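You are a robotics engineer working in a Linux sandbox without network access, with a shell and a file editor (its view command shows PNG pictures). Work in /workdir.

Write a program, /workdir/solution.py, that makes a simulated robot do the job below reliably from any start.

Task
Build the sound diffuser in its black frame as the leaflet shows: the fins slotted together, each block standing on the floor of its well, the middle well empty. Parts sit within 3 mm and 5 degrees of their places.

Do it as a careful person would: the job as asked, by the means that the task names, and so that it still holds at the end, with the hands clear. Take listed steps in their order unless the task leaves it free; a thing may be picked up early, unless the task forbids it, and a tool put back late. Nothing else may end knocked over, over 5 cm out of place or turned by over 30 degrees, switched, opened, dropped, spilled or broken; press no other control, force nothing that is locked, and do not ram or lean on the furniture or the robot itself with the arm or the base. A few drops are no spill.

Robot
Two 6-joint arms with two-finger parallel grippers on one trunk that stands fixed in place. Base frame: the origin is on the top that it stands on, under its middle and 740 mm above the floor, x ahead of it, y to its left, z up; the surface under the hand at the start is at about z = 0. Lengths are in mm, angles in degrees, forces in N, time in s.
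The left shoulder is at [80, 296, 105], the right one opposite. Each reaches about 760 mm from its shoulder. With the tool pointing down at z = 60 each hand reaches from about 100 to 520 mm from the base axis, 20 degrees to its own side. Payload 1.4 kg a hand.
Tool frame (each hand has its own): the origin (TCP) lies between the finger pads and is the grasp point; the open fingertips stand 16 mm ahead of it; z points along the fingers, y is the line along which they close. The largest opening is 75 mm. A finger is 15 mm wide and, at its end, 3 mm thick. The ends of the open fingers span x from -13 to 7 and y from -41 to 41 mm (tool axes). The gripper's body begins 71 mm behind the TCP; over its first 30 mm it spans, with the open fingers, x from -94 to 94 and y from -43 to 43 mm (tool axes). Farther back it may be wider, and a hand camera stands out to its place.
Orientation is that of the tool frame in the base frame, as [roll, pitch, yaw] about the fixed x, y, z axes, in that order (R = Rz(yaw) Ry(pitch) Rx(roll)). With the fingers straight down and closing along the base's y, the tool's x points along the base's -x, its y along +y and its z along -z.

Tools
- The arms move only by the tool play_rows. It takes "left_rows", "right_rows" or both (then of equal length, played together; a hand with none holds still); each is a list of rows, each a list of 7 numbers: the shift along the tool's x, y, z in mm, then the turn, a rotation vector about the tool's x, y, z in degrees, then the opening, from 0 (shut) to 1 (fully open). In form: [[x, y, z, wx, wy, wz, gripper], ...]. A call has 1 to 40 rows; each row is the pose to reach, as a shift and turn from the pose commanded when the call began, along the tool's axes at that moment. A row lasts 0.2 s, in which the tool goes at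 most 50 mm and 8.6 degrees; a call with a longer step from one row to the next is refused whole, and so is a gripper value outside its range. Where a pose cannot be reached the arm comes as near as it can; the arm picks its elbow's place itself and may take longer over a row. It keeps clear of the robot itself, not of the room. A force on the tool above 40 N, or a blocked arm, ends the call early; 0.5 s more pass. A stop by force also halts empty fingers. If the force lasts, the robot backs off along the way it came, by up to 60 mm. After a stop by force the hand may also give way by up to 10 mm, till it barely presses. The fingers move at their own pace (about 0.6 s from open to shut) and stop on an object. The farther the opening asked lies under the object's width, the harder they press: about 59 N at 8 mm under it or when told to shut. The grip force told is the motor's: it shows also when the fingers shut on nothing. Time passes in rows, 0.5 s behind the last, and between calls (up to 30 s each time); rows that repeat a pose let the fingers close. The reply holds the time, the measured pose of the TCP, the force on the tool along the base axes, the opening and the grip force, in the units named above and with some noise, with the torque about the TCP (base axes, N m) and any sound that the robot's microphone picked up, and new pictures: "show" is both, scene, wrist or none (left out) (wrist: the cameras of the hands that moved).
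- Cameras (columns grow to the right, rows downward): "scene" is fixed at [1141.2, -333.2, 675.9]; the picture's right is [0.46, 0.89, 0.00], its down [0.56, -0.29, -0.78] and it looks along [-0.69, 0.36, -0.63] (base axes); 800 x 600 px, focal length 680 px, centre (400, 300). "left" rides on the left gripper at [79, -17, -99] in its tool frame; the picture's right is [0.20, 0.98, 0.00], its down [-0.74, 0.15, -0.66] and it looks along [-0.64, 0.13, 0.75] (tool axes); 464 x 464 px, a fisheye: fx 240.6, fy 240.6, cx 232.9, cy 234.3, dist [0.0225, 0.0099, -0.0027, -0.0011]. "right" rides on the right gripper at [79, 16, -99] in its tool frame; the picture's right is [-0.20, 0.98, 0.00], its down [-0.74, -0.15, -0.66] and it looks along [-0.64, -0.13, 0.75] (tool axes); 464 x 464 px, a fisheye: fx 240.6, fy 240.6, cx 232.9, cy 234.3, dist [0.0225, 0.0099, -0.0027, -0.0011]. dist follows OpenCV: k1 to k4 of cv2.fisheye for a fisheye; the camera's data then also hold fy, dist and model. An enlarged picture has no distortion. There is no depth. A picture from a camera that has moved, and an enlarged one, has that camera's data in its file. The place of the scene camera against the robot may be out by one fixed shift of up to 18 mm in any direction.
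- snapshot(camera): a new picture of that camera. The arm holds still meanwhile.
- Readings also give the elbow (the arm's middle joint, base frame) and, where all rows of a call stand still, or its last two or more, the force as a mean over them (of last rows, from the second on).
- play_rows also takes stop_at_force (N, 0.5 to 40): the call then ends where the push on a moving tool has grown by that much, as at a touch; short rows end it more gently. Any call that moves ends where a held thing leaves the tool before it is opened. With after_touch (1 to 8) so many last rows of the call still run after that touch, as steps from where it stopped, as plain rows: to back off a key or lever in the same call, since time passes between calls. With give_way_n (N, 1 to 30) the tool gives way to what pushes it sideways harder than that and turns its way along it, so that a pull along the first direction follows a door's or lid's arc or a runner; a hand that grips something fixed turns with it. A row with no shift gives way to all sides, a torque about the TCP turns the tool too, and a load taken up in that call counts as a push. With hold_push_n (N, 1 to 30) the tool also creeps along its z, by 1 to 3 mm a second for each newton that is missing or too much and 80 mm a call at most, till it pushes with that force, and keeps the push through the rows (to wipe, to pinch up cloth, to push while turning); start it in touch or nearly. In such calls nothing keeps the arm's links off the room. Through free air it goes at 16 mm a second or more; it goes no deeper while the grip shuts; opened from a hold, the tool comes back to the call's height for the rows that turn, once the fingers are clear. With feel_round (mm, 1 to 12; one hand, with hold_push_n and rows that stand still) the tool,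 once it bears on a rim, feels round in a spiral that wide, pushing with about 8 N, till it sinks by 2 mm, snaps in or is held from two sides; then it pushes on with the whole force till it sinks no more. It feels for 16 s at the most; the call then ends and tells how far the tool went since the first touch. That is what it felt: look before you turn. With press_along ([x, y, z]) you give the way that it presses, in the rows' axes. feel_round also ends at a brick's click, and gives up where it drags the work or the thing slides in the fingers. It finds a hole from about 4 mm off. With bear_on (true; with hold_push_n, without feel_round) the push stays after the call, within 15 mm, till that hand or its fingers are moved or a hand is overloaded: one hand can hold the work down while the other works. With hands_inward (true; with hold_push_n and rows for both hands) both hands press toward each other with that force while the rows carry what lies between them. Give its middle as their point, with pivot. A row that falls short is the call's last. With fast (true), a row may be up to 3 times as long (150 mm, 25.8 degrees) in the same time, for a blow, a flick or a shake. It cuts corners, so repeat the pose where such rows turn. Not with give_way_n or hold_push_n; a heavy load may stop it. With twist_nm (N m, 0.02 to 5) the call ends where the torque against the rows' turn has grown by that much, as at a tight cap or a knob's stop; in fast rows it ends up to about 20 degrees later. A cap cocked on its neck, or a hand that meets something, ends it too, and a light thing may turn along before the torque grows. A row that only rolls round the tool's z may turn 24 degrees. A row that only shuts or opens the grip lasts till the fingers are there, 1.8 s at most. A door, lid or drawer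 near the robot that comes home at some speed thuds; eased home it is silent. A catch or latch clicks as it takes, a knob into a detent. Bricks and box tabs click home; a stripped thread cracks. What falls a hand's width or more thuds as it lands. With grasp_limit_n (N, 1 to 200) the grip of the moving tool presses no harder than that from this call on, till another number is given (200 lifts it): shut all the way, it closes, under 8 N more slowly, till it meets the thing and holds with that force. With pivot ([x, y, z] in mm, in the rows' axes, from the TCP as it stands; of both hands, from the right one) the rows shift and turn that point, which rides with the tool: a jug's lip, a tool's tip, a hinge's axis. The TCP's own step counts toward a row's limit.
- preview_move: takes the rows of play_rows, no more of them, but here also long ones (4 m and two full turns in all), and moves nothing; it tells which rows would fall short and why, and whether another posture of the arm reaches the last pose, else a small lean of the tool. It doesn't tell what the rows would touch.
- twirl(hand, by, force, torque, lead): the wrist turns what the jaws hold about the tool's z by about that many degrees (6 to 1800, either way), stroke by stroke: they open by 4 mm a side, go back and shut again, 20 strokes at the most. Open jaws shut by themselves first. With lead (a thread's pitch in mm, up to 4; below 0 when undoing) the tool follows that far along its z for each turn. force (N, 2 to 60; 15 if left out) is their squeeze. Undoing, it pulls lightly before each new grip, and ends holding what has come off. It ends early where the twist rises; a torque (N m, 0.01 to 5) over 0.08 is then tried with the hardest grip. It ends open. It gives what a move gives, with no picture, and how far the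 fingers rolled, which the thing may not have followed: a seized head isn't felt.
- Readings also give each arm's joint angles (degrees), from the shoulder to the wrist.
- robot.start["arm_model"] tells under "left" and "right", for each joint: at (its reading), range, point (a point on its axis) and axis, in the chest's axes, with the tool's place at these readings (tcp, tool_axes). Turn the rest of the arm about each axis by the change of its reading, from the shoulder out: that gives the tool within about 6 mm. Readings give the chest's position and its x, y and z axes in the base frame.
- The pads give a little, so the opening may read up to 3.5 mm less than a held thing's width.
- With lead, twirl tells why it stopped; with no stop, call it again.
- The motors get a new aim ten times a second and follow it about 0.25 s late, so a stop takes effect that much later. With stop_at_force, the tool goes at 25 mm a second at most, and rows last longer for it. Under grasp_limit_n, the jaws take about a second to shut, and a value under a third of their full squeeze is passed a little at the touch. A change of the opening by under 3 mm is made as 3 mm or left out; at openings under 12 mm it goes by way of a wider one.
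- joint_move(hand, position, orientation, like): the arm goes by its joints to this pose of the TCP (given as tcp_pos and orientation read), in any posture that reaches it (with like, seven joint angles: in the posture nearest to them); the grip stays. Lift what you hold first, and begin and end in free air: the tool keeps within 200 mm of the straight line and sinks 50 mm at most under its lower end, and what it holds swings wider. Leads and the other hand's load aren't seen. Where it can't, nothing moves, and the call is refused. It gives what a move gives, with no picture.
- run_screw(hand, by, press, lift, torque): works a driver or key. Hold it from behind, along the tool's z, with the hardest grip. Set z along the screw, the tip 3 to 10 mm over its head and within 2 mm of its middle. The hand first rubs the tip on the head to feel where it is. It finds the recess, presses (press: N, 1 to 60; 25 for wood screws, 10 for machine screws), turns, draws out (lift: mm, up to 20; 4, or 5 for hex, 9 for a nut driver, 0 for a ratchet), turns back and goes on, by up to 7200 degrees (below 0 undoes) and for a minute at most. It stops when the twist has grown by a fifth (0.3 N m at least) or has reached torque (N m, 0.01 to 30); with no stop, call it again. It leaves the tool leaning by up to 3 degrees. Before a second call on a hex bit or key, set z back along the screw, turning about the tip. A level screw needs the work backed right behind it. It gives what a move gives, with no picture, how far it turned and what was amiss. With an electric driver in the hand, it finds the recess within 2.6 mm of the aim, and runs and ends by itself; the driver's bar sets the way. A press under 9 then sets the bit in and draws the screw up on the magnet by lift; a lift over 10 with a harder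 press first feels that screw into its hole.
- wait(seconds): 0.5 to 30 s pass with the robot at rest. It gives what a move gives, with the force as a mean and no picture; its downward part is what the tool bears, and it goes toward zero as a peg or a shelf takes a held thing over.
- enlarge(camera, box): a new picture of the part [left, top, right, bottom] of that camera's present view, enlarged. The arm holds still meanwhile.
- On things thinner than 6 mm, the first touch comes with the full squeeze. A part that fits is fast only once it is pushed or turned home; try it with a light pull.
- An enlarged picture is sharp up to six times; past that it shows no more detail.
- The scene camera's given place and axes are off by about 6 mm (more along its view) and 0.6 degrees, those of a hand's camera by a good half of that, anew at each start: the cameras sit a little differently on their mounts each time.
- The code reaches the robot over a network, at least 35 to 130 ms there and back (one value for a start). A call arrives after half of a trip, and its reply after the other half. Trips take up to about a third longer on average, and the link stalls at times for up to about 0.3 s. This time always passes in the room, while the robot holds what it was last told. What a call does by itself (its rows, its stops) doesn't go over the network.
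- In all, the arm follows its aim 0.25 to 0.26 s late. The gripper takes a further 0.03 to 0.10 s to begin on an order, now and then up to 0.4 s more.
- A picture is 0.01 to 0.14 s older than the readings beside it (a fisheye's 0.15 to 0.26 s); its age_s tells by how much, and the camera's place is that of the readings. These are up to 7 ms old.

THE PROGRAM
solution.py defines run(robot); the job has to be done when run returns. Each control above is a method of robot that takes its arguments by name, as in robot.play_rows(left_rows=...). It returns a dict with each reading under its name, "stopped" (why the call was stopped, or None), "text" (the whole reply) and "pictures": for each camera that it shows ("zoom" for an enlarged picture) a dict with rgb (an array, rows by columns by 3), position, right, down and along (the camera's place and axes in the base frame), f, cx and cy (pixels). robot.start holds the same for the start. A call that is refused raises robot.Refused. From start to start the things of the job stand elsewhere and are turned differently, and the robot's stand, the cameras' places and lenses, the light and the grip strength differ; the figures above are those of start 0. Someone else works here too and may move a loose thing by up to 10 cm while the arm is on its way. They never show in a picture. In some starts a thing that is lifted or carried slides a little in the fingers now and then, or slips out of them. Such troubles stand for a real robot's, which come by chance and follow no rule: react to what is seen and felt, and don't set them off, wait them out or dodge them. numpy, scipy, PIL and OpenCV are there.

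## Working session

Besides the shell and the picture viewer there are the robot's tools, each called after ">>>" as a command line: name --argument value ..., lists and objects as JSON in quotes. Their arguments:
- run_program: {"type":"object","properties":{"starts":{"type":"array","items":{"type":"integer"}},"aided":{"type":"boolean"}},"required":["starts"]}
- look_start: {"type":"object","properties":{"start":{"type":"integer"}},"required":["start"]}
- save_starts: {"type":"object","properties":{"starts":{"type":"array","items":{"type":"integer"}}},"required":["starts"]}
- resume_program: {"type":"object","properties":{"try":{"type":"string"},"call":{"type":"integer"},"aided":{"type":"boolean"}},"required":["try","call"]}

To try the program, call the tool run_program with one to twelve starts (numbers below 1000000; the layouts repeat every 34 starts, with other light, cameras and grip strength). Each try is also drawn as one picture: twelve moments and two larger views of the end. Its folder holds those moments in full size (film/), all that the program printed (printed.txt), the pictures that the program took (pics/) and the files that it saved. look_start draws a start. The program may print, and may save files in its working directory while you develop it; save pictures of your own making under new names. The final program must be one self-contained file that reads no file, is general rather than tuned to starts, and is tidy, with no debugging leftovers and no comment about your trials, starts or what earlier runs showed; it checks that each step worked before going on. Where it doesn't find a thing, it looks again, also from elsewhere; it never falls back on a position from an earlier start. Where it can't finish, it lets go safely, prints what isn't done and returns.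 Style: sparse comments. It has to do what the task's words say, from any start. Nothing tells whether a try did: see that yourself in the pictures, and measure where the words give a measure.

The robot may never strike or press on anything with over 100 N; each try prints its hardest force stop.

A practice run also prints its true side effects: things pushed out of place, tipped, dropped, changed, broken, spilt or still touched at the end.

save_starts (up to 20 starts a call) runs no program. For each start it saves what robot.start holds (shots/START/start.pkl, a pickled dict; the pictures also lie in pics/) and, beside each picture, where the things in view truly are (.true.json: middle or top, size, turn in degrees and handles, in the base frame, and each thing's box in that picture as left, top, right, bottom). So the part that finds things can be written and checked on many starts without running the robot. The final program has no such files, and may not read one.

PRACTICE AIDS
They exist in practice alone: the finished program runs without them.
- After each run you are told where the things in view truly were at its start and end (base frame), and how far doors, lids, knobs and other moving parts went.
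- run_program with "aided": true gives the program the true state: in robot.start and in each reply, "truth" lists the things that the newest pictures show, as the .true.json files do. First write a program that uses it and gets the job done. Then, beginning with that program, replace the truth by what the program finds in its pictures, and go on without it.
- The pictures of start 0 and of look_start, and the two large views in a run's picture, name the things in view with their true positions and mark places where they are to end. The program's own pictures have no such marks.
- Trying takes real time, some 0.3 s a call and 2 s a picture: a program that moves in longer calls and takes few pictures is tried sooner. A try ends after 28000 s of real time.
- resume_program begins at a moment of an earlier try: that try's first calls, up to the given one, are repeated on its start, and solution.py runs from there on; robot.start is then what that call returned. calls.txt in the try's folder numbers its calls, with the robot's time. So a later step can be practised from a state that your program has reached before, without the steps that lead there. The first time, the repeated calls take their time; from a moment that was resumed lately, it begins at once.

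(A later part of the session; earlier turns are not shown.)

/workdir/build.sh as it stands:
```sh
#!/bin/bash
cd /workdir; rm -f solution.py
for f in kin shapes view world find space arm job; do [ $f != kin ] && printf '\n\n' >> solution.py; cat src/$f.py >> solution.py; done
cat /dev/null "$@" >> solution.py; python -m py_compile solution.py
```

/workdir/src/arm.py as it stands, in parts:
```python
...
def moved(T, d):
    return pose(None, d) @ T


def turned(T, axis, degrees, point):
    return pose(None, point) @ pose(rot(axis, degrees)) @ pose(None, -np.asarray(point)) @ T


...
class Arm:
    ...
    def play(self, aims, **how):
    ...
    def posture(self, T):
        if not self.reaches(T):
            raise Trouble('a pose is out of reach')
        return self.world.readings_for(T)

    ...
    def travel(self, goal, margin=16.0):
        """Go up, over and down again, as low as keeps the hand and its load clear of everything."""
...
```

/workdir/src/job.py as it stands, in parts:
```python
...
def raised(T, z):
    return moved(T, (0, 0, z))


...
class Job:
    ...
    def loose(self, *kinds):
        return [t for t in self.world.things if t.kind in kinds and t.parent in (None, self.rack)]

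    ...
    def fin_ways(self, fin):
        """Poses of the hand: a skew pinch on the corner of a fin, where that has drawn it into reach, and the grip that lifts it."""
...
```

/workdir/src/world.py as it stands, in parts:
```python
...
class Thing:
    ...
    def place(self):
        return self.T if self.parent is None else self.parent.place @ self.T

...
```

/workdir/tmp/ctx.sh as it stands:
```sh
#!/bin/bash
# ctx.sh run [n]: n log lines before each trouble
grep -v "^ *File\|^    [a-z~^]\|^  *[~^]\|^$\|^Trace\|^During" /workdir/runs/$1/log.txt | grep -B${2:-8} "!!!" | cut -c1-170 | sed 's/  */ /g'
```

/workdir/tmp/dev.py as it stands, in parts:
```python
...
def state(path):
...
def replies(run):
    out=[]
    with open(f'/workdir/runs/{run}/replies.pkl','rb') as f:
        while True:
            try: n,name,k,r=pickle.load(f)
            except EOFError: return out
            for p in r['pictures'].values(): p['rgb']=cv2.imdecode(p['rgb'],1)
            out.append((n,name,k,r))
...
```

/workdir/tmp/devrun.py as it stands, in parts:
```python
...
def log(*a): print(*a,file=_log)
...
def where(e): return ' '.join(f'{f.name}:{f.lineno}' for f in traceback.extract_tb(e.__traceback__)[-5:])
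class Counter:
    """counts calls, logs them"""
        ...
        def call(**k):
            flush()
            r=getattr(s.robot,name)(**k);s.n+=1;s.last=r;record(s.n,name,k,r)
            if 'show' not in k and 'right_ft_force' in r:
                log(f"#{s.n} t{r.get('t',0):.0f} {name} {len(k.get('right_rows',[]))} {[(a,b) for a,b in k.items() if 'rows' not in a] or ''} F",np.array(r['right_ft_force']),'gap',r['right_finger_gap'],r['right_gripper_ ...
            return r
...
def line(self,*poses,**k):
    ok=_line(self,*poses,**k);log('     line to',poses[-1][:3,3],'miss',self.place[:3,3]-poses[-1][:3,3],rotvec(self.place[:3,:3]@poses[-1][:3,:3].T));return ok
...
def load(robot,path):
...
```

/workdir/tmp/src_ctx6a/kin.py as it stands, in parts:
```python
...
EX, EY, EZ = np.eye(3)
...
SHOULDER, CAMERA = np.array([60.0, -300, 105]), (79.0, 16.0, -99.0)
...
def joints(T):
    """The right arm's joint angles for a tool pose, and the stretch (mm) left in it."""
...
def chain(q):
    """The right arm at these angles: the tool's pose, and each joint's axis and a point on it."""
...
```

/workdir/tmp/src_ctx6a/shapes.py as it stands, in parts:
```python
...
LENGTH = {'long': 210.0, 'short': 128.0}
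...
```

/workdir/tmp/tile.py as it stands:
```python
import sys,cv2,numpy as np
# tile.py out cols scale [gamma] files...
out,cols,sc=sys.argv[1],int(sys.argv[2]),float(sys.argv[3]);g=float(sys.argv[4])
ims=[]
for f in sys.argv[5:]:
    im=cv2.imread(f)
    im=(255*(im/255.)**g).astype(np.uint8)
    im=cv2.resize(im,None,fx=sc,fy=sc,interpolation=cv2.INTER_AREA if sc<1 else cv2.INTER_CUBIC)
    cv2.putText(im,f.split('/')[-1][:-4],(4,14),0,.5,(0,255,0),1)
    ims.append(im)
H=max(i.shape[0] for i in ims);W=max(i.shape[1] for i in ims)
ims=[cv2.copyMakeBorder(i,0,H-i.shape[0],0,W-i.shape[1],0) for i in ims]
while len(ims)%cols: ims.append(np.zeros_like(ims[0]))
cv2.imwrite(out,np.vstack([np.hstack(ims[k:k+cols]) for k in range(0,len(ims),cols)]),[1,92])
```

View /workdir/tmp/a.png

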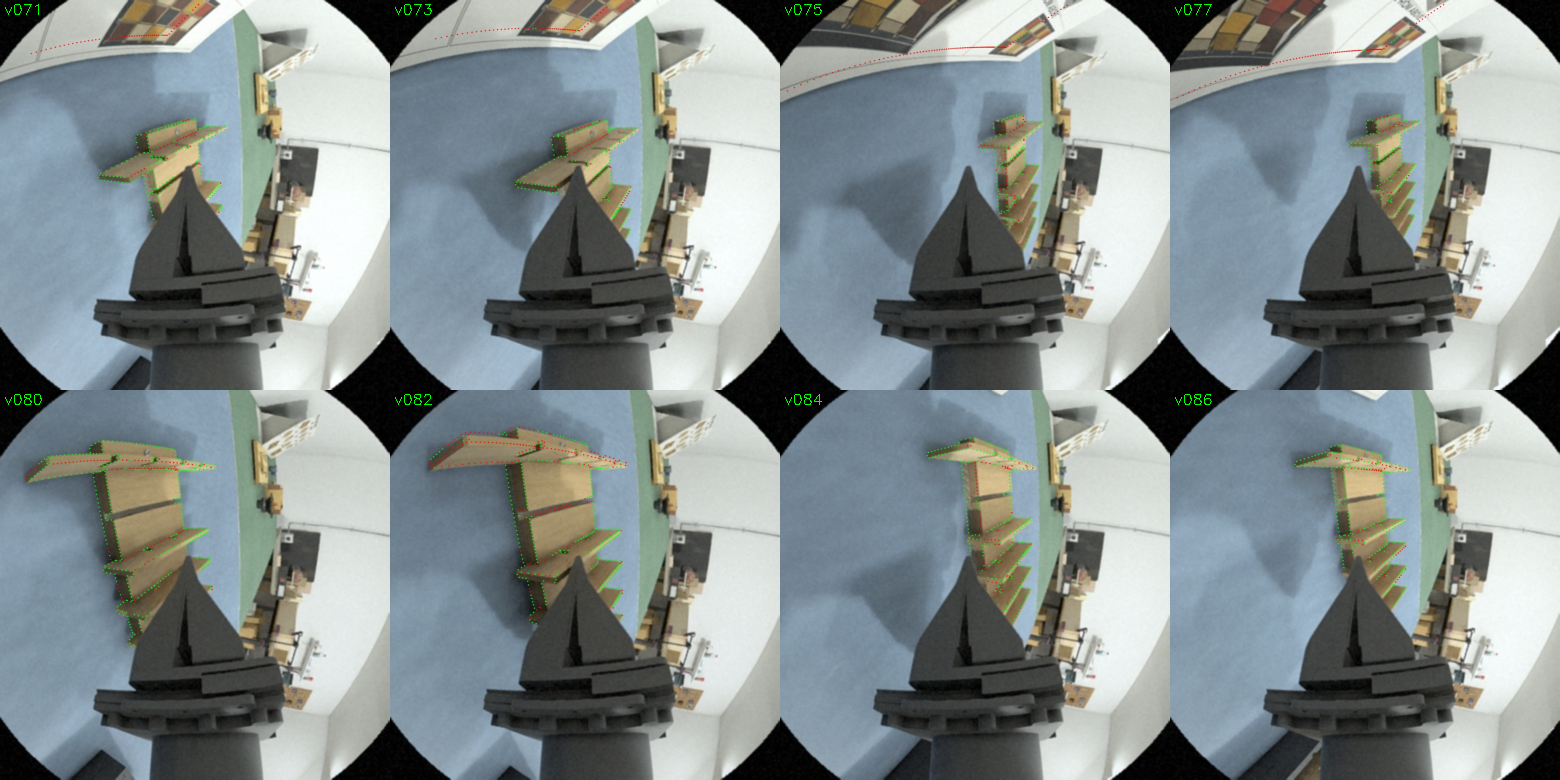

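```bash
cd /workdir && cat > tmp/exp11.py <<'E'
def main(robot):
    job=load(robot,'031_start7/state069.pkl');arm=job.arm;w=job.world
    fin=max(job.loose(*LENGTH),key=lambda f:f.place[1,3])
    def rep(tag):
        log('Q',tag,'q',w.q[1:4],'aim',arm.aim[1:4],'slack',(arm.aim-w.q)[1:4],f'st {joints(chain(arm.aim)[0])[1]:.1f} z {arm.place[2,3]:.1f}')
    arm.opening=24
    first=raised(job.fin_ways(fin)[0],25)
    for k in range(3):
        arm.travel(moved(first,(-22,0,22)))
        arm.line(moved(first,(-12,0,4)),moved(first,(k,0,0)),mm=5 if k<2 else 2,learn=0);rep('line')
        for i in range(3): arm.play([arm.aim]);rep('zero')
        for i in range(2): arm.call('wait',seconds=1);rep('wait')
        for i in range(2): arm.play([arm.aim]*4);rep('zero4')
    for k in range(3):
        arm.travel(moved(first,(-22,0,22)))
        q=arm.posture(moved(first,(k,0,0)));q=q+np.where(q>w.q,arm.lead[1],arm.lead[0]);T=chain(q)[0]
        try:
            arm.call('joint_move',hand='right',position=T[:3,3].tolist(),orientation=Rotation.from_matrix(T[:3,:3]).as_euler('xyz',degrees=True).tolist(),like=np.insert(q,2,0).tolist())
        except Trouble as e: log('Q refused',e);continue
        arm.aim=q;rep('joint')
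        for i in range(2): arm.call('wait',seconds=1);rep('wait')
        for i in range(3): arm.play([arm.aim]);rep('zero')
    log('Q goal z',first[2,3])
E
./build.sh tmp/devrun.py tmp/exp11.py; for s in 0 3 4; do echo "--- $s"; tmp/ctx.sh 031_start$s 7 | grep -B7 "held thing"; done
```

```text
--- 0
#219 look at [ 256.83 -202.26 96.28]
 fit maple q0.70 n73 [ 2.12 -0.53 -1.24] [-0.04 -0.47 -0.02]
 fit maple? q0.71 n71 [ 2.16 -0.53 -1.28] [-0.02 -0.44 -0.02]
#220 t415 play_rows 6 F [ 0.4 -0.2 1.6] gap 58.1 0.1 
 line to [ 257.05 -202.81 54.01] miss [-1.12 0.35 -0.9 ] [-0.23 0.14 0.19]
#221 t416 play_rows 1 F [0. 0. 2.9] gap 34.8 58.9 
#222 t417 play_rows 2 F [ 0.3 -2.1 -1.9] gap 0.0 45.6 stopped in row 2 (right hand): the held thing left the tool; the commanded pose is now the measured one
!!! TROUBLE stopped in row 2 (right hand): the held thing left the tool; the commanded pose is now the measured one lift:926 line:1538 line:916 run:899 play:884
--
#391 look at [265.77 139.79 143.34]
 fit walnut q0.78 n90 [-0.51 0.97 0.22] [ 0.46 0.03 -0.4 ]
 fit walnut? q0.78 n89 [-0.48 0.99 0.17] [ 0.43 0.02 -0.44]
#392 t772 play_rows 6 F [4.1 6.6 1.9] gap 58.5 0.1 
 line to [263.33 141.15 99.09] miss [-0.04 0.25 -1.74] [-0.17 0.17 0.02]
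#393 t774 play_rows 1 F [1. 1.6 0.3] gap 35.5 59.0 
#394 t775 play_rows 2 F [-0.3 0.1 0.6] gap 0.0 0.1 stopped in row 2 (right hand): the held thing left the tool; the commanded pose is now the measured one
!!! TROUBLE stopped in row 2 (right hand): the held thing left the tool; the commanded pose is now the measured one lift:926 line:1538 line:916 run:899 play:884
--
#407 look at [268.78 137.88 140.92]
 fit walnut q0.77 n93 [-0.63 0.62 0.08] [ 0.44 0.01 -0.45]
 fit walnut? q0.77 n92 [-0.62 0.56 0.13] [ 0.44 0.01 -0.54]
#408 t805 play_rows 6 F [4. 7.7 2.7] gap 58.1 0.0 
 line to [266.75 138.44 99.09] miss [ 0.11 -0.66 -1.83] [-0.33 0.1 -0.25]
#409 t806 play_rows 1 F [-2. -5.1 -0.2] gap 35.5 58.4 
#410 t808 play_rows 2 F [0.5 0.3 0.4] gap 0.0 45.3 stopped in row 2 (right hand): the held thing left the tool; the commanded pose is now the measured one
!!! TROUBLE stopped in row 2 (right hand): the held thing left the tool; the commanded pose is now the measured one lift:926 line:1538 line:916 run:899 play:884
--- 3
 fit padauk? q0.79 n83 [-1.38 1.64 -0.67] [0.19 0.18 0.22]
#348 t675 play_rows 6 F [5.7 6.7 2.1] gap 58.2 0.2 
 line to [316.43 47.13 88.01] miss [-0.15 -0.42 -1.86] [-0.07 0.02 0.42]
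#349 t676 play_rows 1 F [0.5 1.8 0.1] gap 35.3 58.8 
#350 t677 play_rows 2 F [-3.9 -7.3 -4.4] gap 35.3 58.3 
 line to [316.15 46.84 111.13] miss [-0.43 0.15 -0.64] [ 0.21 -0.1 -0.01]
#351 t680 play_rows 18 F [-0.8 1.8 -1.1] gap 0.0 41.7 stopped in row 10 (right hand): the held thing left the tool; the commanded pose is now the measured one
!!! TROUBLE stopped in row 10 (right hand): the held thing left the tool; the commanded pose is now the measured one fill_well:1287 seat_block:1262 travel:940 run:899 pla
--- 4
 fit walnut? q0.77 n105 [-1.6 -0.47 0.58] [-0.21 0.15 0.24]
#336 t633 play_rows 6 F [ 0.8 -0.8 1.2] gap 58.4 0.1 
 line to [125.31 33.41 98.86] miss [-0.31 0.81 -1.31] [ 0.06 -0.08 0.25]
#337 t634 play_rows 1 F [-1. -1. 1.1] gap 35.4 53.9 
#338 t635 play_rows 2 F [ 0. -0.7 -3.9] gap 36.4 0.3 
 line to [125. 34.24 121.77] miss [-0.58 -0.68 -1.57] [-0.52 0.17 0.1 ]
#339 t642 play_rows 32 F [-1.1 -1.1 -0.1] gap 0.0 41.6 stopped in row 31 (right hand): the held thing left the tool; the commanded pose is now the measured one
!!! TROUBLE stopped in row 31 (right hand): the held thing left the tool; the commanded pose is now the measured one fill_well:1287 seat_block:1262 travel:940 run:899 pla
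```

>>> resume_program --try "031_start7" --call 69

```text
start 7: the program ran to its end; ended at 120 s after 1 calls; force stops 0; side effects: none; picture: runs/033_start7/film.png
truly, at the start (base frame, mm): diffuser frame middle [512.0, -30.0, 18.0], turned 9.0 degrees; long fin middle [760.0, 37.0, 22.0], turned 0.0 degrees; long fin middle [760.0, 75.0, 22.0], turned 0.0 degrees; short fin middle [760.0, -115.0, 22.0], turned 0.0 degrees; short fin middle [760.0, -77.0, 22.0], turned 0.0 degrees; short fin middle [760.0, -39.0, 22.0], turned 0.0 degrees; short fin middle [760.0, -1.0, 22.0], turned 0.0 degrees; maple diffuser block middle [411.0, -215.0, 25.0], turned 32.0 degrees; maple diffuser block middle [297.0, -174.0, 25.0], turned -25.0 degrees; maple diffuser block middle [204.0, -163.0, 25.0], turned -2.0 degrees; maple diffuser block middle [327.0, -75.0, 25.0], turned 4.0 degrees; bamboo diffuser block middle [269.0, -49.0, 34.0], turned 4.0 degrees; bamboo diffuser block middle [181.0, -28.0, 34.0], turned 4.0 degrees; bamboo diffuser block middle [112.0, -80.0, 34.0], turned -34.0 degrees; padauk diffuser block middle [322.0, 60.0, 43.0], turned 13.0 degrees; padauk diffuser block middle [256.0, 90.0, 43.0], turned 13.0 degrees
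truly, at the end (base frame, mm): diffuser frame middle [485.0, -217.0, 18.0], turned -10.0 degrees; long fin middle [489.0, -196.0, 35.0], turned -10.0 degrees; long fin middle [760.0, 75.0, 22.0], turned 0.0 degrees; short fin middle [760.0, -115.0, 22.0], turned 0.0 degrees; short fin middle [760.0, -76.0, 22.0], turned 0.0 degrees; short fin middle [760.0, -38.0, 22.0], turned 0.0 degrees; short fin middle [760.0, -1.0, 22.0], turned 0.0 degrees; maple diffuser block middle [239.0, -241.0, 25.0], turned 18.0 degrees; maple diffuser block middle [297.0, -174.0, 25.0], turned -25.0 degrees; maple diffuser block middle [204.0, -163.0, 25.0], turned -2.0 degrees; maple diffuser block middle [327.0, -75.0, 25.0], turned 4.0 degrees; bamboo diffuser block middle [269.0, -49.0, 34.0], turned 4.0 degrees; bamboo diffuser block middle [181.0, -28.0, 34.0], turned 4.0 degrees; bamboo diffuser block middle [112.0, -80.0, 34.0], turned -34.0 degrees; padauk diffuser block middle [322.0, 60.0, 43.0], turned 13.0 degrees; padauk diffuser block middle [188.0, 39.0, 43.0], turned -14.0 degrees
END Trouble('a pose is out of reach') run:1565 main:1606 line:1538 line:916 posture:909
```

```bash
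cd /workdir && cat > tmp/t53.py <<'E'
import pickle,glob,sys,collections
tot=collections.Counter()
for f in sorted(glob.glob('runs/0*_start*/replies.pkl')):
    ev=[];prev=None;held=None
    with open(f,'rb') as h:
        while True:
            try: n,name,k,r=pickle.load(h)
            except Exception: break
            if 'right_rows' not in k: continue
            shut=k['right_rows'][-1][6]==0;g,F=r['right_finger_gap'],r['right_gripper_force']
            if shut and held is None and g>1.5: held=g;tot['fin' if g<6 else 'block' if g>30 else 'wall']+=1
            elif not shut: held=None
            elif held is not None:
                tot['calls fin' if held<6 else 'calls block']+=1
                if F<30 or (r['stopped'] and 'left the tool' in r['stopped']): ev.append((n,held,g,F,'OUT' if r['stopped'] else ''))
                if g<1: held=None
    if ev: print(f[5:-12],ev)
print(tot)
E
python tmp/t53.py
```

```text
025_start1 [(22, 4.0, 4.0, 8.8, '')]
025_start2 [(28, 35.0, 0.0, 42.6, 'OUT'), (72, 3.3, 3.1, 22.7, '')]
025_start3 [(42, 3.4, 3.4, 8.9, ''), (48, 3.1, 3.9, 0.2, '')]
025_start4 [(22, 3.5, 3.5, 8.3, '')]
026_start1 [(22, 3.6, 3.0, 19.9, ''), (49, 5.9, 0.0, 24.8, 'OUT'), (65, 5.3, 0.0, 37.5, 'OUT'), (81, 4.3, 0.0, 42.5, 'OUT')]
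026_start2 [(42, 3.5, 3.5, 8.7, ''), (69, 4.4, 0.0, 42.9, 'OUT'), (85, 4.8, 3.5, 4.8, '')]
026_start3 [(42, 3.4, 3.4, 8.8, ''), (69, 3.6, 3.4, 10.3, ''), (117, 3.1, 3.6, 9.6, ''), (144, 3.4, 3.4, 8.6, ''), (171, 3.6, 3.1, 20.3, '')]
026_start4 [(32, 3.2, 3.1, 20.3, ''), (59, 3.9, 3.4, 18.9, ''), (107, 2.8, 3.4, 8.7, ''), (134, 2.8, 3.4, 8.9, ''), (161, 3.6, 3.4, 9.0, '')]
031_start0 [(222, 34.8, 0.0, 45.6, 'OUT'), (394, 35.5, 0.0, 0.1, 'OUT'), (410, 35.5, 0.0, 45.3, 'OUT')]
031_start3 [(351, 35.3, 0.0, 41.7, 'OUT')]
031_start4 [(338, 35.4, 36.4, 0.3, ''), (339, 35.4, 0.0, 41.6, 'OUT')]
Counter({'calls fin': 1190, 'calls block': 826, 'fin': 269, 'block': 115, 'wall': 25})
```

```bash
cd /workdir && python - <<'E'
s=open('tmp/exp11.py').read()
s=s.replace("first=raised(job.fin_ways(fin)[0],25)","first=moved(turned(job.fin_ways(fin)[0],EZ,-3.5,SHOULDER),(-5,-2,12));log('Q',joints(first))")
open('tmp/exp11.py','w').write(s)
E
./build.sh tmp/devrun.py tmp/exp11.py; python - <<'E'
exec(open('tmp/dev.py').read())
job=state('031_start7/state069.pkl');fin=max(job.loose(*LENGTH),key=lambda f:f.place[1,3])
first=moved(turned(job.fin_ways(fin)[0],EZ,-3.5,SHOULDER),(-5,-2,12));print(joints(job.fin_ways(fin)[0]),joints(first),joints(moved(first,(2,0,0))),joints(moved(first,(-12,0,4))),joints(moved(first,(-22,0,22))))
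E
```

```text
(array([32.6 , 73.98, 26.36, 18.8 , 97.78, 17.93]), 3.1145299437464473) (array([29.16, 70.05, 31.48, 17.61, 97.84, 17.97]), 6.157843143732521) (array([29.07, 71.38, 28.82, 18.93, 97.76, 17.92]), 4.449642882639921) (array([29.75, 64.24, 41.97, 12.97, 98.35, 18.25]), 15.550761587388479) (array([30.25, 60.19, 45.67, 13.36, 98.79, 18.5 ]), 19.872365317824517)
```

>>> resume_program --try "031_start7" --call 69

```text
start 7: the program ran to its end; ended at 177 s after 48 calls; force stops 0; side effects: none; picture: runs/034_start7/film.png
truly, at the start (base frame, mm): diffuser frame middle [512.0, -30.0, 18.0], turned 9.0 degrees; long fin middle [760.0, 37.0, 22.0], turned 0.0 degrees; long fin middle [760.0, 75.0, 22.0], turned 0.0 degrees; short fin middle [760.0, -115.0, 22.0], turned 0.0 degrees; short fin middle [760.0, -77.0, 22.0], turned 0.0 degrees; short fin middle [760.0, -39.0, 22.0], turned 0.0 degrees; short fin middle [760.0, -1.0, 22.0], turned 0.0 degrees; maple diffuser block middle [411.0, -215.0, 25.0], turned 32.0 degrees; maple diffuser block middle [297.0, -174.0, 25.0], turned -25.0 degrees; maple diffuser block middle [204.0, -163.0, 25.0], turned -2.0 degrees; maple diffuser block middle [327.0, -75.0, 25.0], turned 4.0 degrees; bamboo diffuser block middle [269.0, -49.0, 34.0], turned 4.0 degrees; bamboo diffuser block middle [181.0, -28.0, 34.0], turned 4.0 degrees; bamboo diffuser block middle [112.0, -80.0, 34.0], turned -34.0 degrees; padauk diffuser block middle [322.0, 60.0, 43.0], turned 13.0 degrees; padauk diffuser block middle [256.0, 90.0, 43.0], turned 13.0 degrees
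truly, at the end (base frame, mm): diffuser frame middle [485.0, -217.0, 18.0], turned -10.0 degrees; long fin middle [489.0, -196.0, 35.0], turned -10.0 degrees; long fin middle [760.0, 75.0, 22.0], turned 0.0 degrees; short fin middle [760.0, -115.0, 22.0], turned 0.0 degrees; short fin middle [760.0, -76.0, 22.0], turned 0.0 degrees; short fin middle [760.0, -38.0, 22.0], turned 0.0 degrees; short fin middle [760.0, -1.0, 22.0], turned 0.0 degrees; maple diffuser block middle [239.0, -241.0, 25.0], turned 18.0 degrees; maple diffuser block middle [297.0, -174.0, 25.0], turned -25.0 degrees; maple diffuser block middle [204.0, -163.0, 25.0], turned -2.0 degrees; maple diffuser block middle [327.0, -75.0, 25.0], turned 4.0 degrees; bamboo diffuser block middle [269.0, -49.0, 34.0], turned 4.0 degrees; bamboo diffuser block middle [181.0, -28.0, 34.0], turned 4.0 degrees; bamboo diffuser block middle [112.0, -80.0, 34.0], turned -34.0 degrees; padauk diffuser block middle [322.0, 60.0, 43.0], turned 13.0 degrees; padauk diffuser block middle [256.0, 90.0, 43.0], turned 13.0 degrees
```

```bash
cd /workdir && ls runs | tail -1
```

```text
034_start7
```

```bash
cd /workdir && grep "^Q" runs/034_start7/log.txt | cut -c1-140 | sed 's/  */ /g'
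```

```text
Q (array([29.16, 70.05, 31.48, 17.61, 97.84, 17.97]), 6.157843143732521)
Q line q [69.23 32.57 20.3 ] aim [69.87 32.73 20.28] slack [ 0.64 0.16 -0.03] st 7.1 z 54.7
Q zero q [69.19 31.98 20.26] aim [69.87 32.73 20.28] slack [0.68 0.74 0.01] st 7.1 z 59.8
Q zero q [69.15 32.11 20.18] aim [69.87 32.73 20.28] slack [0.72 0.62 0.1 ] st 7.1 z 59.6
Q zero q [69.11 32.23 20.09] aim [69.87 32.73 20.28] slack [0.76 0.5 0.18] st 7.1 z 59.4
Q wait q [69.13 32.19 20.21] aim [69.87 32.73 20.28] slack [0.74 0.54 0.07] st 7.1 z 59.1
Q wait q [69.15 32.2 20.2 ] aim [69.87 32.73 20.28] slack [0.72 0.53 0.07] st 7.1 z 58.8
Q zero4 q [69.07 32.47 20.01] aim [69.87 32.73 20.28] slack [0.8 0.26 0.27] st 7.1 z 58.3
Q zero4 q [69.19 32.24 20.21] aim [69.87 32.73 20.28] slack [0.68 0.49 0.07] st 7.1 z 58.0
Q line q [69.58 31.74 20.96] aim [70.46 31.57 20.84] slack [ 0.87 -0.16 -0.11] st 6.2 z 54.7
Q zero q [69.51 31.43 20.79] aim [70.46 31.57 20.84] slack [0.94 0.14 0.05] st 6.2 z 58.5
Q zero q [69.64 31.15 21.03] aim [70.46 31.57 20.84] slack [ 0.81 0.43 -0.19] st 6.2 z 58.3
Q zero q [69.54 31.37 20.9 ] aim [70.46 31.57 20.84] slack [ 0.91 0.2 -0.06] st 6.2 z 58.2
Q wait q [69.56 31.39 20.9 ] aim [70.46 31.57 20.84] slack [ 0.89 0.19 -0.05] st 6.2 z 57.9
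Q wait q [69.48 31.64 20.72] aim [70.46 31.57 20.84] slack [ 0.98 -0.07 0.12] st 6.2 z 57.5
Q zero4 q [69.57 31.41 20.95] aim [70.46 31.57 20.84] slack [ 0.88 0.16 -0.11] st 6.2 z 57.4
Q zero4 q [69.53 31.55 20.89] aim [70.46 31.57 20.84] slack [ 0.92 0.03 -0.04] st 6.2 z 57.1
Q line q [70.85 29.36 21.99] aim [71.08 30.34 21.45] slack [ 0.23 0.98 -0.54] st 5.4 z 54.4
Q zero q [70.82 29.34 21.93] aim [71.08 30.34 21.45] slack [ 0.26 1. -0.48] st 5.4 z 55.1
Q zero q [70.81 29.37 21.9 ] aim [71.08 30.34 21.45] slack [ 0.27 0.97 -0.45] st 5.4 z 55.0
Q zero q [70.77 29.48 21.84] aim [71.08 30.34 21.45] slack [ 0.31 0.86 -0.38] st 5.4 z 54.9
Q wait q [70.72 29.62 21.74] aim [71.08 30.34 21.45] slack [ 0.36 0.71 -0.29] st 5.4 z 54.7
Q wait q [70.5 30.03 21.55] aim [71.08 30.34 21.45] slack [ 0.58 0.3 -0.09] st 5.4 z 54.8
Q zero4 q [70.53 29.98 21.59] aim [71.08 30.34 21.45] slack [ 0.55 0.35 -0.14] st 5.4 z 54.7
Q zero4 q [70.7 29.62 21.88] aim [71.08 30.34 21.45] slack [ 0.38 0.71 -0.43] st 5.4 z 54.5
Q joint q [69.25 32.83 20.52] aim [69.86 32.75 20.26] slack [ 0.62 -0.08 -0.26] st 7.1 z 51.8
Q wait q [69.57 31.97 21.15] aim [69.86 32.75 20.26] slack [ 0.3 0.78 -0.9 ] st 7.1 z 52.4
Q wait q [69.61 31.93 21.17] aim [69.86 32.75 20.26] slack [ 0.25 0.82 -0.91] st 7.1 z 52.1
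Q zero q [69.58 32.03 21.11] aim [69.86 32.75 20.26] slack [ 0.29 0.73 -0.85] st 7.1 z 52.0
Q zero q [69.54 32.12 21.05] aim [69.86 32.75 20.26] slack [ 0.32 0.63 -0.79] st 7.1 z 51.9
Q zero q [69.65 31.97 21.09] aim [69.86 32.75 20.26] slack [ 0.21 0.78 -0.83] st 7.1 z 51.6
Q joint q [70.05 32.08 20.77] aim [70.45 31.59 20.83] slack [ 0.4 -0.49 0.06] st 6.2 z 47.0
Q wait q [70.63 31.12 21.48] aim [70.45 31.59 20.83] slack [-0.18 0.47 -0.65] st 6.2 z 45.1
Q wait q [70.62 31.19 21.42] aim [70.45 31.59 20.83] slack [-0.17 0.39 -0.59] st 6.2 z 44.9
Q zero q [70.58 31.27 21.38] aim [70.45 31.59 20.83] slack [-0.13 0.32 -0.55] st 6.2 z 44.9
Q zero q [70.54 31.36 21.32] aim [70.45 31.59 20.83] slack [-0.09 0.22 -0.49] st 6.2 z 44.8
Q zero q [70.57 31.32 21.36] aim [70.45 31.59 20.83] slack [-0.12 0.27 -0.53] st 6.2 z 44.7
Q joint q [70.43 30.99 21.71] aim [71.08 30.34 21.44] slack [ 0.65 -0.65 -0.27] st 5.4 z 47.8
Q wait q [71.86 28.54 23.16] aim [71.08 30.34 21.44] slack [-0.78 1.8 -1.72] st 5.4 z 44.6
Q wait q [71.81 28.66 23.09] aim [71.08 30.34 21.44] slack [-0.74 1.69 -1.65] st 5.4 z 44.5
Q zero q [71.77 28.77 23.02] aim [71.08 30.34 21.44] slack [-0.69 1.57 -1.58] st 5.4 z 44.4
Q zero q [71.8 28.72 23.07] aim [71.08 30.34 21.44] slack [-0.72 1.63 -1.63] st 5.4 z 44.3
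Q zero q [71.75 28.83 23. ] aim [71.08 30.34 21.44] slack [-0.68 1.51 -1.56] st 5.4 z 44.2
Q goal z 51.21760642037195
```

```bash
cd /workdir && for s in 3 4 2; do grep -A4 "grasp_limit_n', [0-9][0-9]\?)" runs/026_start$s/log.txt | grep -v "fit\|look" | cut -c1-150 | sed 's/  */ /g' | head -24; done; grep -n "grasp_limit" runs/026_start3/solution.py; sed -n '/def fin_ways/,/def stand_space\|def fin_space/p' runs/026_start3/solution.py | head -40
```

```text
#41 t84 play_rows 1 [('grasp_limit_n', 8)] F [-0.4 -0.9 1.2] gap 3.4 8.9 
#42 t86 play_rows 8 F [ 8.4 5.1 -1.5] gap 3.4 8.8 
 line to [592.77 41.56 40.71] miss [ 4.69 -1.77 -1.3 ] [ 0.69 -0.77 -0.4 ]
#43 t88 play_rows 1 [('grasp_limit_n', 200)] F [ 1. 0.3 -0.4] gap 24.4 0.1 
#44 t89 play_rows 3 F [-6.8 -5.9 -0.3] gap 24.4 0.0 
--
#68 t134 play_rows 1 [('grasp_limit_n', 8)] F [-2.3 -1.3 2.2] gap 3.6 22.9 
#69 t138 play_rows 14 F [ 7.1 4.2 -0.6] gap 3.4 10.3 
 line to [560.59 76.25 39.16] miss [ 9.48 -4.96 2.43] [ 0.87 -1.59 -1.49]
#70 t140 play_rows 1 [('grasp_limit_n', 200)] F [-1.3 -0.3 0.2] gap 24.4 0.1 
#71 t141 play_rows 4 F [ 1.3 -0.5 -0.1] gap 24.4 0.0 
--
#116 t227 play_rows 1 [('grasp_limit_n', 8)] F [-7.5 -3.2 0.2] gap 3.1 7.5 
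#117 t228 play_rows 3 F [ 8.5 2.5 -0.1] gap 3.6 9.6 
 line to [667.34 -68.22 39.62] miss [ 3.66 -2.57 1.41] [ 0.15 -0.6 -0.13]
#118 t230 play_rows 1 [('grasp_limit_n', 200)] F [-0.4 -0.3 -0.9] gap 23.5 0.0 
#119 t230 play_rows 2 F [-13.8 -5.9 -2.1] gap 23.5 0.0 
--
#143 t279 play_rows 1 [('grasp_limit_n', 8)] F [-7.4 -2.9 0.6] gap 3.4 9.5 
#144 t281 play_rows 6 F [ 8.3 4.3 -0.2] gap 3.4 8.6 
 line to [646.92 -32.87 41.84] miss [ 3.05 -1.71 -0.28] [-0.01 -0.34 -0.35]
#145 t283 play_rows 1 [('grasp_limit_n', 200)] F [-0.2 -0.2 0.1] gap 24.4 0.1 
#146 t284 play_rows 2 F [-9.2 -4.8 -1.6] gap 24.4 0.1 
--
#31 t69 play_rows 1 [('grasp_limit_n', 8)] F [-11.9 -8.8 -0.2] gap 3.2 20.9 
#32 t71 play_rows 9 F [ 8.1 6.3 -1. ] gap 3.1 20.3 
 line to [596.51 37.92 39.01] miss [ 6.64 -2.19 1.94] [ 1.09 -0.82 -0.74]
#33 t72 play_rows 1 [('grasp_limit_n', 200)] F [ 5.2 3.8 -0.6] gap 24.1 0.0 
#34 t73 play_rows 3 F [-11.6 -8. -1.5] gap 24.1 0.1 
--
#58 t114 play_rows 1 [('grasp_limit_n', 8)] F [-2.6 -1.7 0.4] gap 3.9 21.6 
#59 t117 play_rows 14 F [ 6.4 3.4 -0.7] gap 3.4 18.9 
 line to [564. 71.81 37.91] miss [ 9.52 -5.4 3.57] [ 0.66 -1.46 -1.5 ]
#60 t118 play_rows 1 [('grasp_limit_n', 200)] F [ 3.8 4.3 -2.2] gap 24.3 0.1 
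#61 t120 play_rows 4 F [-6.9 -6.3 -0.6] gap 24.3 0.1 
--
#106 t203 play_rows 1 [('grasp_limit_n', 8)] F [-12.4 -5.5 0.1] gap 2.8 54.4 
#107 t204 play_rows 4 F [7.5 2.8 1.2] gap 3.4 8.7 
 line to [668.78 -74.46 40.55] miss [ 4.16 -1.81 1.45] [ 0.28 -0.87 -0.25]
#108 t205 play_rows 1 [('grasp_limit_n', 200)] F [ 4.6 1. -1.1] gap 24.4 0.1 
#109 t206 play_rows 2 F [-13.3 -6.1 -1.3] gap 24.4 0.0 
--
#133 t252 play_rows 1 [('grasp_limit_n', 8)] F [2.7 1.4 1.1] gap 2.8 54.2 
#134 t254 play_rows 7 F [ 6.3 3.5 -0.1] gap 3.4 8.9 
 line to [649.24 -36.43 41. ] miss [ 2.71 -2.01 -0.19] [ 0.1 -0.34 -0.21]
#135 t255 play_rows 1 [('grasp_limit_n', 200)] F [ 1.9 1. -0.2] gap 24.4 0.0 
#136 t256 play_rows 2 F [-11.9 -5.7 -1.2] gap 24.4 0.2 
--
#41 t86 play_rows 1 [('grasp_limit_n', 8)] F [-1.7 -1.1 2.2] gap 3.5 8.8 
#42 t89 play_rows 10 F [ 7.8 3.6 -0.5] gap 3.5 8.7 
 line to [596.7 39.06 40.54] miss [ 5.41 -2.25 -0.47] [ 1.12 -0.89 -0.66]
#43 t90 play_rows 1 [('grasp_limit_n', 200)] F [ 0.2 0. -0.4] gap 23.5 0.0 
#44 t92 play_rows 3 F [-10.3 -9.3 -0.7] gap 23.5 0.0 
--
#68 t134 play_rows 1 [('grasp_limit_n', 8)] F [-4.1 -2.7 1. ] gap 4.4 8.5 
#69 t138 play_rows 16 F [-0.2 -0.1 0. ] gap 0.0 42.9 stopped in row 12 (right hand): the held thing left the tool; the commanded pose is now the mea
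!!! TROUBLE stopped in row 12 (right hand): the held thing left the tool; the commanded pose is now the measured one take_fin:1176 line:1357 line:895 
t: 137.6 | left_tcp_pos: [360.1, 320.2, 398.1] | left_orientation: [-179.9, 54.6, -179.4] | left_ft_force: [0.4, 0.2, -0.2] | left_ft_torque: [0.03, -
=== saved 69 trouble
--
#84 t166 play_rows 1 [('grasp_limit_n', 8)] F [0. 0.6 2.1] gap 4.8 9.7 
#85 t170 play_rows 16 F [3.2 2. 0.7] gap 3.5 4.8 
 line to [560.45 72.79 37.95] miss [ 6.25 -2.33 3.43] [ 0.92 -1.26 -0.82]
#86 t171 play_rows 1 [('grasp_limit_n', 200)] F [3.3 1.9 0.2] gap 23.5 0.0 
#87 t173 play_rows 5 F [-6.3 -7.8 -1.6] gap 23.5 0.0 
1173:            if arm.grip(0, grasp_limit_n=8) < 1.5:
1178:            arm.grip(24, grasp_limit_n=200)
1417:    self.arm.grip(40,grasp_limit_n=200)
    def fin_ways(self, fin):
        """The first hold on a fin in the rack, how far it is drawn out by that hold, and the grip that lifts it."""
        grip = hold(52, 17 - LENGTH[fin.kind] / 2, 13)
        pull = next(d for d in range(0, 150, 4) if easy([fin.place @ planar(-d, 0) @ grip], 8))
        if not pull:
            return fin.place @ grip, 0, grip
        corner = apply(fin.place, (9 - LENGTH[fin.kind] / 2, 0, FIN_HEIGHT - 8))
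        for skew, tilt in itertools.product(range(0, 30, 3), range(66, 50, -1)):
            R = tool_axes(yaw_of(fin.place) + skew, tilt) @ rot(EZ, skew)
            T = pose(R, corner - 16 * R[:, 2])
            if apply(T, CAMERA)[2] > 22 and easy([T], 12):
                return T, pull, grip
        raise Trouble('a fin is out of reach')

    def work_space(self):
        """Balls that fill the room which the frame and the hand need till all fins are in."""
        poses = []
        for fin in self.loose(*LENGTH):
            first, pull, grip = self.fin_ways(fin)
            poses += [moved(T, (-back, 0, 0)) for T in (first, fin.place @ grip) for back in np.arange(pull + 22, 0, -25)]
            poses += [self.rack.place @ STAND @ planar(x, 0) @ grip for x in (-10, 20, 50)]
        way = [self.frame.place] + between(self.frame.place, self.rack.place @ ASIDE, 25, 6)
        cloud = np.vstack([swept(poses, hand_points(24)), swept(way, balls(shell('frame'))),
                           swept([self.rack.place @ STAND], balls(shell('long')) + (0, 0, 0, 20))])
        return cloud[cloud[:, 2] - cloud[:, 3] < HEIGHT['walnut'] + 15]

    def make_room(self):
        cloud = self.work_space()
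        for block in self.loose(*HEIGHT):
            if room([np.eye(4)], cloud, [block], False) < 8:
                self.set_aside(block, cloud)

    def set_aside(self, block, cloud):
        arm, others, body = self.arm, self.others(block), balls(shell(block.kind))
        spots = [planar(x, y, math.degrees(math.atan2(y - SHOULDER[1], x - SHOULDER[0])))
                 for x in range(150, 700, 15) for y in np.arange((self.rack.place @ STAND)[1, 3], 150, 15) if 200 < math.dist((x, y), SHOULDER[:2]) < 570]

        def merit(T):
            free = min(room([T], body, others, False), room([np.eye(4)], cloud, [Thing(block.kind, T)], False) + 20)
            return min(free, 45) - abs(math.dist(T[:2, 3], SHOULDER[:2]) - 300) / 40
```

```bash
cd /workdir && tmp/ctx.sh 031_start3 9 | tail -10; echo; grep -v "fit \(maple\|bamboo\|padauk\|rack\)" runs/031_start4/log.txt | sed -n '/^#339/,$p' | cut -c1-150 | sed 's/  */ /g' | head -90
```

```text
#446 t880 play_rows 1 F [ 1.1 0.7 -1. ] gap 35.3 59.0 
#447 t884 play_rows 19 F [ -8.2 -15.5 4.8] gap 35.3 58.8 
 line to [420.16 -94.84 118.4 ] miss [-26.45 -81.59 16.36] [-16.39 5.06 -5.76]
#448 t885 play_rows 1 F [-4.9 -6. 1.9] gap 50.7 2.2 
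#449 t887 play_rows 5 F [-2.3 -1.7 -4.4] gap 50.4 0.1 
 line to [ 398.24 -134.23 186.94] miss [-1.29 1.68 1.13] [ 0.46 -0.14 -0.1 ]
#450 look at [ 396.88 -132.22 188.14]
 fit frame q0.08 n610 [1.63 7.94 0.41] [ 0.2 -0.14 1.88]
 fit frame? q0.08 n644 [-14.42 13.11 0.27] [ 0.11 -0.13 -2.64]
!!! TROUBLE the frame is not where it was proceed:1601 work:1491 g:1583 move_frame:1333 check_frame:1133

#339 t642 play_rows 32 F [-1.1 -1.1 -0.1] gap 0.0 41.6 stopped in row 31 (right hand): the held thing left the tool; the commanded pose is now the me
!!! TROUBLE stopped in row 31 (right hand): the held thing left the tool; the commanded pose is now the measured one fill_well:1287 seat_block:1262 tr
=== saved 339 trouble
#341 t643 play_rows 1 F [-0.5 -0.5 -0.7] gap 0.0 41.5 
#342 t644 play_rows 1 F [0.2 0.8 0.5] gap 24.0 0.0 
#343 t645 play_rows 2 F [7.5 0.4 3.7] gap 24.0 0.2 
 line to [ 534.73 -276.48 216.95] miss [-1.38 -0.03 7.14] [ 0.04 -0.69 -0.07]
#344 t646 joint_move 0 [('hand', 'right'), ('position', [539.1, -277.1, 223.9]), ('orientation', [176.6, 30.900000000000013, 163.2])] F [3.1 0.7 2.8] 
#345 t650 play_rows 14 F [3.5 0.2 3.9] gap 24.0 0.0 
#346 look at [ 328.9 -190.56 271.68]
 fit hand q0.23 n89 [-0.08 0.2 0.43] [-0.1 0.19 -0.05]
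 fit frame q0.54 n402 [ 0.22 0.51 -0.51] [0.11 0.14 0.09]
 fit frame? q0.55 n400 [ 0.23 0.6 -0.54] [0.13 0.15 0.13]
 fit walnut? q0.71 n25 [-0.81 -1.52 0.08] [-0.02 0.07 8.82]
 fit walnut? q0.64 n39 [-0.96 -0.06 -0.14] [-0.2 0.22 14.05]
 fit walnut? q0.42 n28 [0.35 3.73 0.35] [0.04 0.03 8.34]
 fit walnut? q0.47 n29 [ 3.07 -10.31 2.56] [ 0. 0.1 14.15]
 fit walnut? q0.24 n23 [-0.02 1.84 -0.32] [ 0. 0.09 -0.11]
 fit walnut? q0.71 n25 [-0.81 -1.52 0.08] [-0.02 0.07 8.82]
 fit walnut? q0.64 n39 [-0.96 -0.06 -0.15] [-0.2 0.22 14.05]
 fit walnut? q0.47 n29 [ 3.08 -10.31 2.57] [ 0.01 0.1 14.14]
 fit walnut? q0.24 n23 [-0.02 1.85 -0.31] [ 0. 0.09 -0.12]
 fit walnut? q0.64 n39 [-0.96 -0.06 -0.15] [-0.2 0.22 14.05]
 fit walnut? q0.00 n0 [0. 0. 0.] [0. 0. 0.]
 fit walnut? q0.00 n0 [0. 0. 0.] [0. 0. 0.]
#347 t654 play_rows 7 F [-3.8 -3.2 -7.1] gap 24.0 0.1 
#348 look at [308.2 -37.58 325.51]
 fit hand q0.43 n89 [-0.21 0.13 0.81] [-0.13 0.25 0.08]
 fit frame q0.49 n118 [-0.48 1.23 -0.77] [0.12 0.2 0.12]
 fit frame? q0.50 n119 [-0.76 1.55 -0.3 ] [0.13 0.19 0.25]
 fit walnut q0.50 n41 [-0.4 0.82 -0.93] [-0.07 0.15 0.79]
 fit walnut q0.59 n43 [ 0.05 0.17 -1.39] [-0. 0.09 0.56]
 fit walnut? q0.75 n33 [-2.53 -4.71 3.57] [ 0.13 -0.03 -0.91]
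 fit walnut? q0.48 n19 [ 0.09 -1.83 1.27] [ 0.02 -0.04 3.35]
 fit walnut? q0.58 n26 [-2.9 -1.11 1.48] [ 0.01 -0.05 0.63]
 fit walnut? q0.55 n25 [-16.03 14.44 5.59] [ 0.21 -0.01 -5.97]
 fit walnut? q0.74 n33 [-0.4 18.65 5.32] [ 0.06 -0.06 8.28]
 fit walnut? q0.24 n41 [-1.07 -3.26 2.32] [-0.06 -0.06 4.25]
 fit walnut? q0.72 n34 [ -1.59 -24.66 2.85] [ 0.36 -0.05 -0.91]
 fit walnut? q0.75 n33 [-2.53 -4.71 3.57] [ 0.13 -0.03 -0.91]
 fit walnut? q0.00 n0 [0. 0. 0.] [0. 0. 0.]
 fit walnut? q0.03 n13 [-1.23 -0.28 0.04] [-0. -0.01 3.42]
 fit walnut? q0.03 n13 [-1.23 -0.28 0.04] [-0. -0.01 3.42]
#349 t659 play_rows 9 F [-8.3 0.3 -4.6] gap 24.0 0.0 
#350 look at [520.76 -88.2 250.79]
 fit hand q0.51 n89 [-0.23 0.15 0.51] [-0.14 0.32 -0.04]
 fit frame q0.51 n502 [-0.74 0.05 -0.48] [ 0.09 0.27 -0.17]
 fit frame? q0.51 n507 [-0.73 0.08 -0.35] [ 0.09 0.28 -0.19]
 fit walnut q0.00 n0 [0. 0. 0.] [0. 0. 0.]
 fit walnut q0.86 n14 [ 0.05 -0.79 0.05] [-0.07 -0.04 0.21]
 fit walnut q0.00 n0 [0. 0. 0.] [0. 0. 0.]
 fit walnut? q0.23 n42 [-2.14 4.74 0.15] [-0.04 -0.02 0.08]
 fit walnut? q0.23 n42 [-2.14 4.74 0.15] [-0.04 -0.02 0.08]
=== survey missing ['walnut'] not upright [] frame [ 482.24 -215.22]
=== saved 350 survey
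=== fill_well walnut [ 82. -41. 18.]
#351 t665 play_rows 20 F [-0.3 0.6 1.3] gap 58.0 0.1 
#352 look at [266.11 106.32 138.9 ]
 fit walnut q0.65 n101 [ 0.11 -0.54 0.43] [ 0.11 -0.29 0.09]
 fit walnut? q0.66 n100 [ 0.06 -0.52 0.52] [ 0.14 -0.31 0.14]
#353 t668 play_rows 6 F [1.7 4.3 2.2] gap 58.0 0.1 
 line to [264.16 106.89 98.86] miss [-0.17 0.65 0.21] [-0.12 0.01 -0.08]
#354 t669 play_rows 1 F [2.7 3.3 0.5] gap 35.4 54.0 
#355 t670 play_rows 2 F [2.3 4.3 0.3] gap 35.4 53.8 
 line to [264.06 107.46 124.08] miss [-0.47 -0.34 3.85] [ 0.01 -0.02 0.03]
#356 t677 play_rows 28 F [9.3 0.4 4.8] gap 35.4 53.5 
#357 look at [ 551.47 -274.03 169.37]
 fit frame q0.44 n459 [ 0.47 -0.34 0.7 ] [0.06 0.05 0.03]
 fit frame? q0.44 n455 [ 0.47 -0.34 0.72] [0.05 0.05 0.01]
!!! TROUBLE the frame is not where it was fill_well:1287 seat_block:1264 watch:1577 watch:1142 check_frame:1133
=== saved 357 trouble
#359 t679 play_rows 1 F [5.6 0.9 2.5] gap 35.4 54.0 
#360 t680 play_rows 3 F [10.3 0.5 5. ] gap 35.4 53.8 
 line to [ 539.41 -274.97 200. ] miss [ 2.12 0.89 -7.9 ] [0.2 0.89 0.1 ]
#361 t681 joint_move 0 [('hand', 'right'), ('position', [547.3, -275.3, 191.9]), ('orientation', [179.4, 28.500000000000007, 166.09999999999997])] F [
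#362 t685 play_rows 17 F [ 1.3 -0.5 -2.1] gap 35.4 53.9 
#363 look at [ 327.25 -191.3 268.12]
 fit frame q0.50 n211 [ 0.6 0.94 -0.31] [0.2 0.04 0.18]
 fit frame? q0.51 n212 [ 0.75 0.96 -0.45] [0.2 0.04 0.2 ]
 fit walnut? q0.72 n32 [-1.42 0.04 -0.99] [-0.03 0.04 4.96]
 fit walnut? q0.72 n32 [-1.42 0.04 -0.99] [-0.03 0.04 4.96]
#364 t688 play_rows 7 F [-3.8 -2.6 -5.1] gap 35.4 54.2 
#365 look at [305.85 -40.08 319.55]
 fit frame q0.41 n209 [ 0.39 0.61 -1.57] [ 0.12 0.1 -0.13]
 fit frame? q0.42 n206 [ 0.4 0.43 -1.61] [ 0.15 0.08 -0.29]
 fit walnut q0.00 n11 [-0.12 -0.03 0.09] [0.05 0.03 0.23]
 fit walnut? q0.70 n38 [-2.55 -0.16 3.15] [ 0.35 -0.1 -1.21]
 fit walnut? q0.35 n42 [ 0.13 -3.51 2.11] [-0.01 -0.09 4.1 ]
 fit walnut? q0.69 n38 [ 0.7 -20.45 2.19] [ 0.22 -0.13 -1.18]
 fit walnut? q0.42 n41 [-0.61 -2.83 0.35] [-0.02 -0.05 -0.02]
```

```bash
cd /workdir && grep -v "fit " runs/031_start4/log.txt | sed -n '/^#365/,$p' | cut -c1-150 | sed 's/  */ /g' | tail -28; grep -A3 "#381 look" runs/031_start4/log.txt; ls runs/031_start4/pics/*scene*; python tmp/tile.py tmp/a.png 3 0.55 1 runs/031_start4/v{346,350,357,381}.jpg $(ls runs/031_start4/pics/*scene.png | sed -n '2p;4p'); grep -n -A22 "def push_back" tmp/src_ctx6a/job.py
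```

```text
=== survey missing ['walnut'] not upright [('walnut', array([538.57, -8.24, 191.18]))] frame [ 482.27 -215.02]
=== saved 367 survey
=== put_down ('walnut', array([538.57, -8.24, 191.18]))
=== put_block ('walnut', array([538.57, -8.24, 191.18])) [150. -13.79 0. ]
#368 t701 play_rows 26 F [1.8 3. 2.1] gap 35.4 53.7 
#369 look at [149.7 -20.67 124.46]
#370 t704 play_rows 7 F [-0.2 1.2 7.5] gap 35.4 54.1 
 line to [148.5 -19.52 95.5 ] miss [0.16 0.73 2.54] [ 0.15 0.01 -0.07]
#371 t705 play_rows 1 F [0.3 0.5 2.1] gap 52.4 0.0 
#372 t706 play_rows 3 F [ 0.5 -0.4 -1.7] gap 52.4 0.0 
 line to [148.31 -18.68 131.58] miss [-0.29 1.33 2.19] [ 0.48 -0.09 0.18]
=== fill_well walnut [ 82. -41. 18.]
#373 t707 play_rows 1 F [ 0.5 -0.1 -2. ] gap 58.4 0.2 
#374 look at [149.28 -16.4 141.35]
#375 t710 play_rows 6 F [1.8 2.2 2.3] gap 58.4 0.1 
 line to [148.63 -19.11 98.86] miss [-0.55 1.76 -0.08] [ 0.01 -0.16 0.07]
#376 t711 play_rows 1 F [-0.4 -1.7 1.1] gap 35.4 54.1 
#377 t712 play_rows 2 F [-0.5 0.7 -4.3] gap 35.4 53.8 
 line to [148.37 -17.27 122.78] miss [-0.34 -0.54 -0.4 ] [-0.17 0.08 -0.09]
#378 t720 play_rows 31 F [11.1 2.3 4. ] gap 35.4 54.5 
#379 look at [ 553.5 -274.3 172.24]
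 REL [ 1.22 -2.93 56.8 ] [-0.47 0.92 0.19]
#380 t722 play_rows 4 F [10. 0.7 4.3] gap 35.4 54.1 
 line to [ 553.91 -275.57 156.87] miss [-0.72 1.01 -4.72] [0.07 0.8 0.1 ]
#381 look at [ 553.09 -274.47 151.87]
!!! TROUBLE the frame is not where it was fill_well:1287 seat_block:1266 watch:1577 watch:1142 check_frame:1133
=== saved 381 trouble
real 1035.69074177742 cpu 43.766781447
#381 look at [ 553.09 -274.47  151.87]
     fit frame q0.41 n508 [-0.25  0.11  0.15] [ 0.04  0.11 -0.05]
     fit frame? q0.41 n508 [-0.25  0.11  0.15] [ 0.04  0.11 -0.05]
!!! TROUBLE the frame is not where it was fill_well:1287 seat_block:1266 watch:1577 watch:1142 check_frame:1133
runs/031_start4/pics/000_scene.json
runs/031_start4/pics/000_scene.png
runs/031_start4/pics/388_scene.json
runs/031_start4/pics/388_scene.png
runs/031_start4/pics/407_scene.json
runs/031_start4/pics/407_scene.png
runs/031_start4/pics/432_scene.json
runs/031_start4/pics/432_scene.png
375:    def push_back(self):
376-        """Push the finished diffuser back to its place, with both fingertips on its wall."""
377-        arm, frame = self.arm, self.frame
378-        push = planar(0, -FRAME_SIZE[1] / 2 - 8, 90) @ hold(46, 0, 10)
379-        goals = [self.home @ planar(0, 16, -turn) @ push for turn in range(0, 22, 3)]
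380-        goal = next((T for T in goals if easy([T], 25)), goals[-1])
381-        arm.opening = OPEN
382-        for _ in range(3):
383-            mm, degrees = apart(frame.place, self.home)
384-            if mm < 35 and degrees < 24:
385-                return
386-            arm.travel(moved(frame.place @ planar(0, -25) @ push, (0, 0, 25)))
387-            self.check_frame(arm.look())
388-            arm.line(frame.place @ planar(0, -12) @ push, frame.place @ push, goal, mm=8, learn=0)
389-            self.world.leave(frame, upright(arm.place @ inv(push)), 8, 6)
390-            arm.line(moved(frame.place @ planar(0, -40) @ push, (0, 0, 30)), learn=0)
391-            self.check_frame(arm.look())
392-
393-    def work(self):
394-        park_left(self.arm.robot)
395-        self.survey()
396-        for kind, seat in SEATS:
397-            for attempt in range(3):
```

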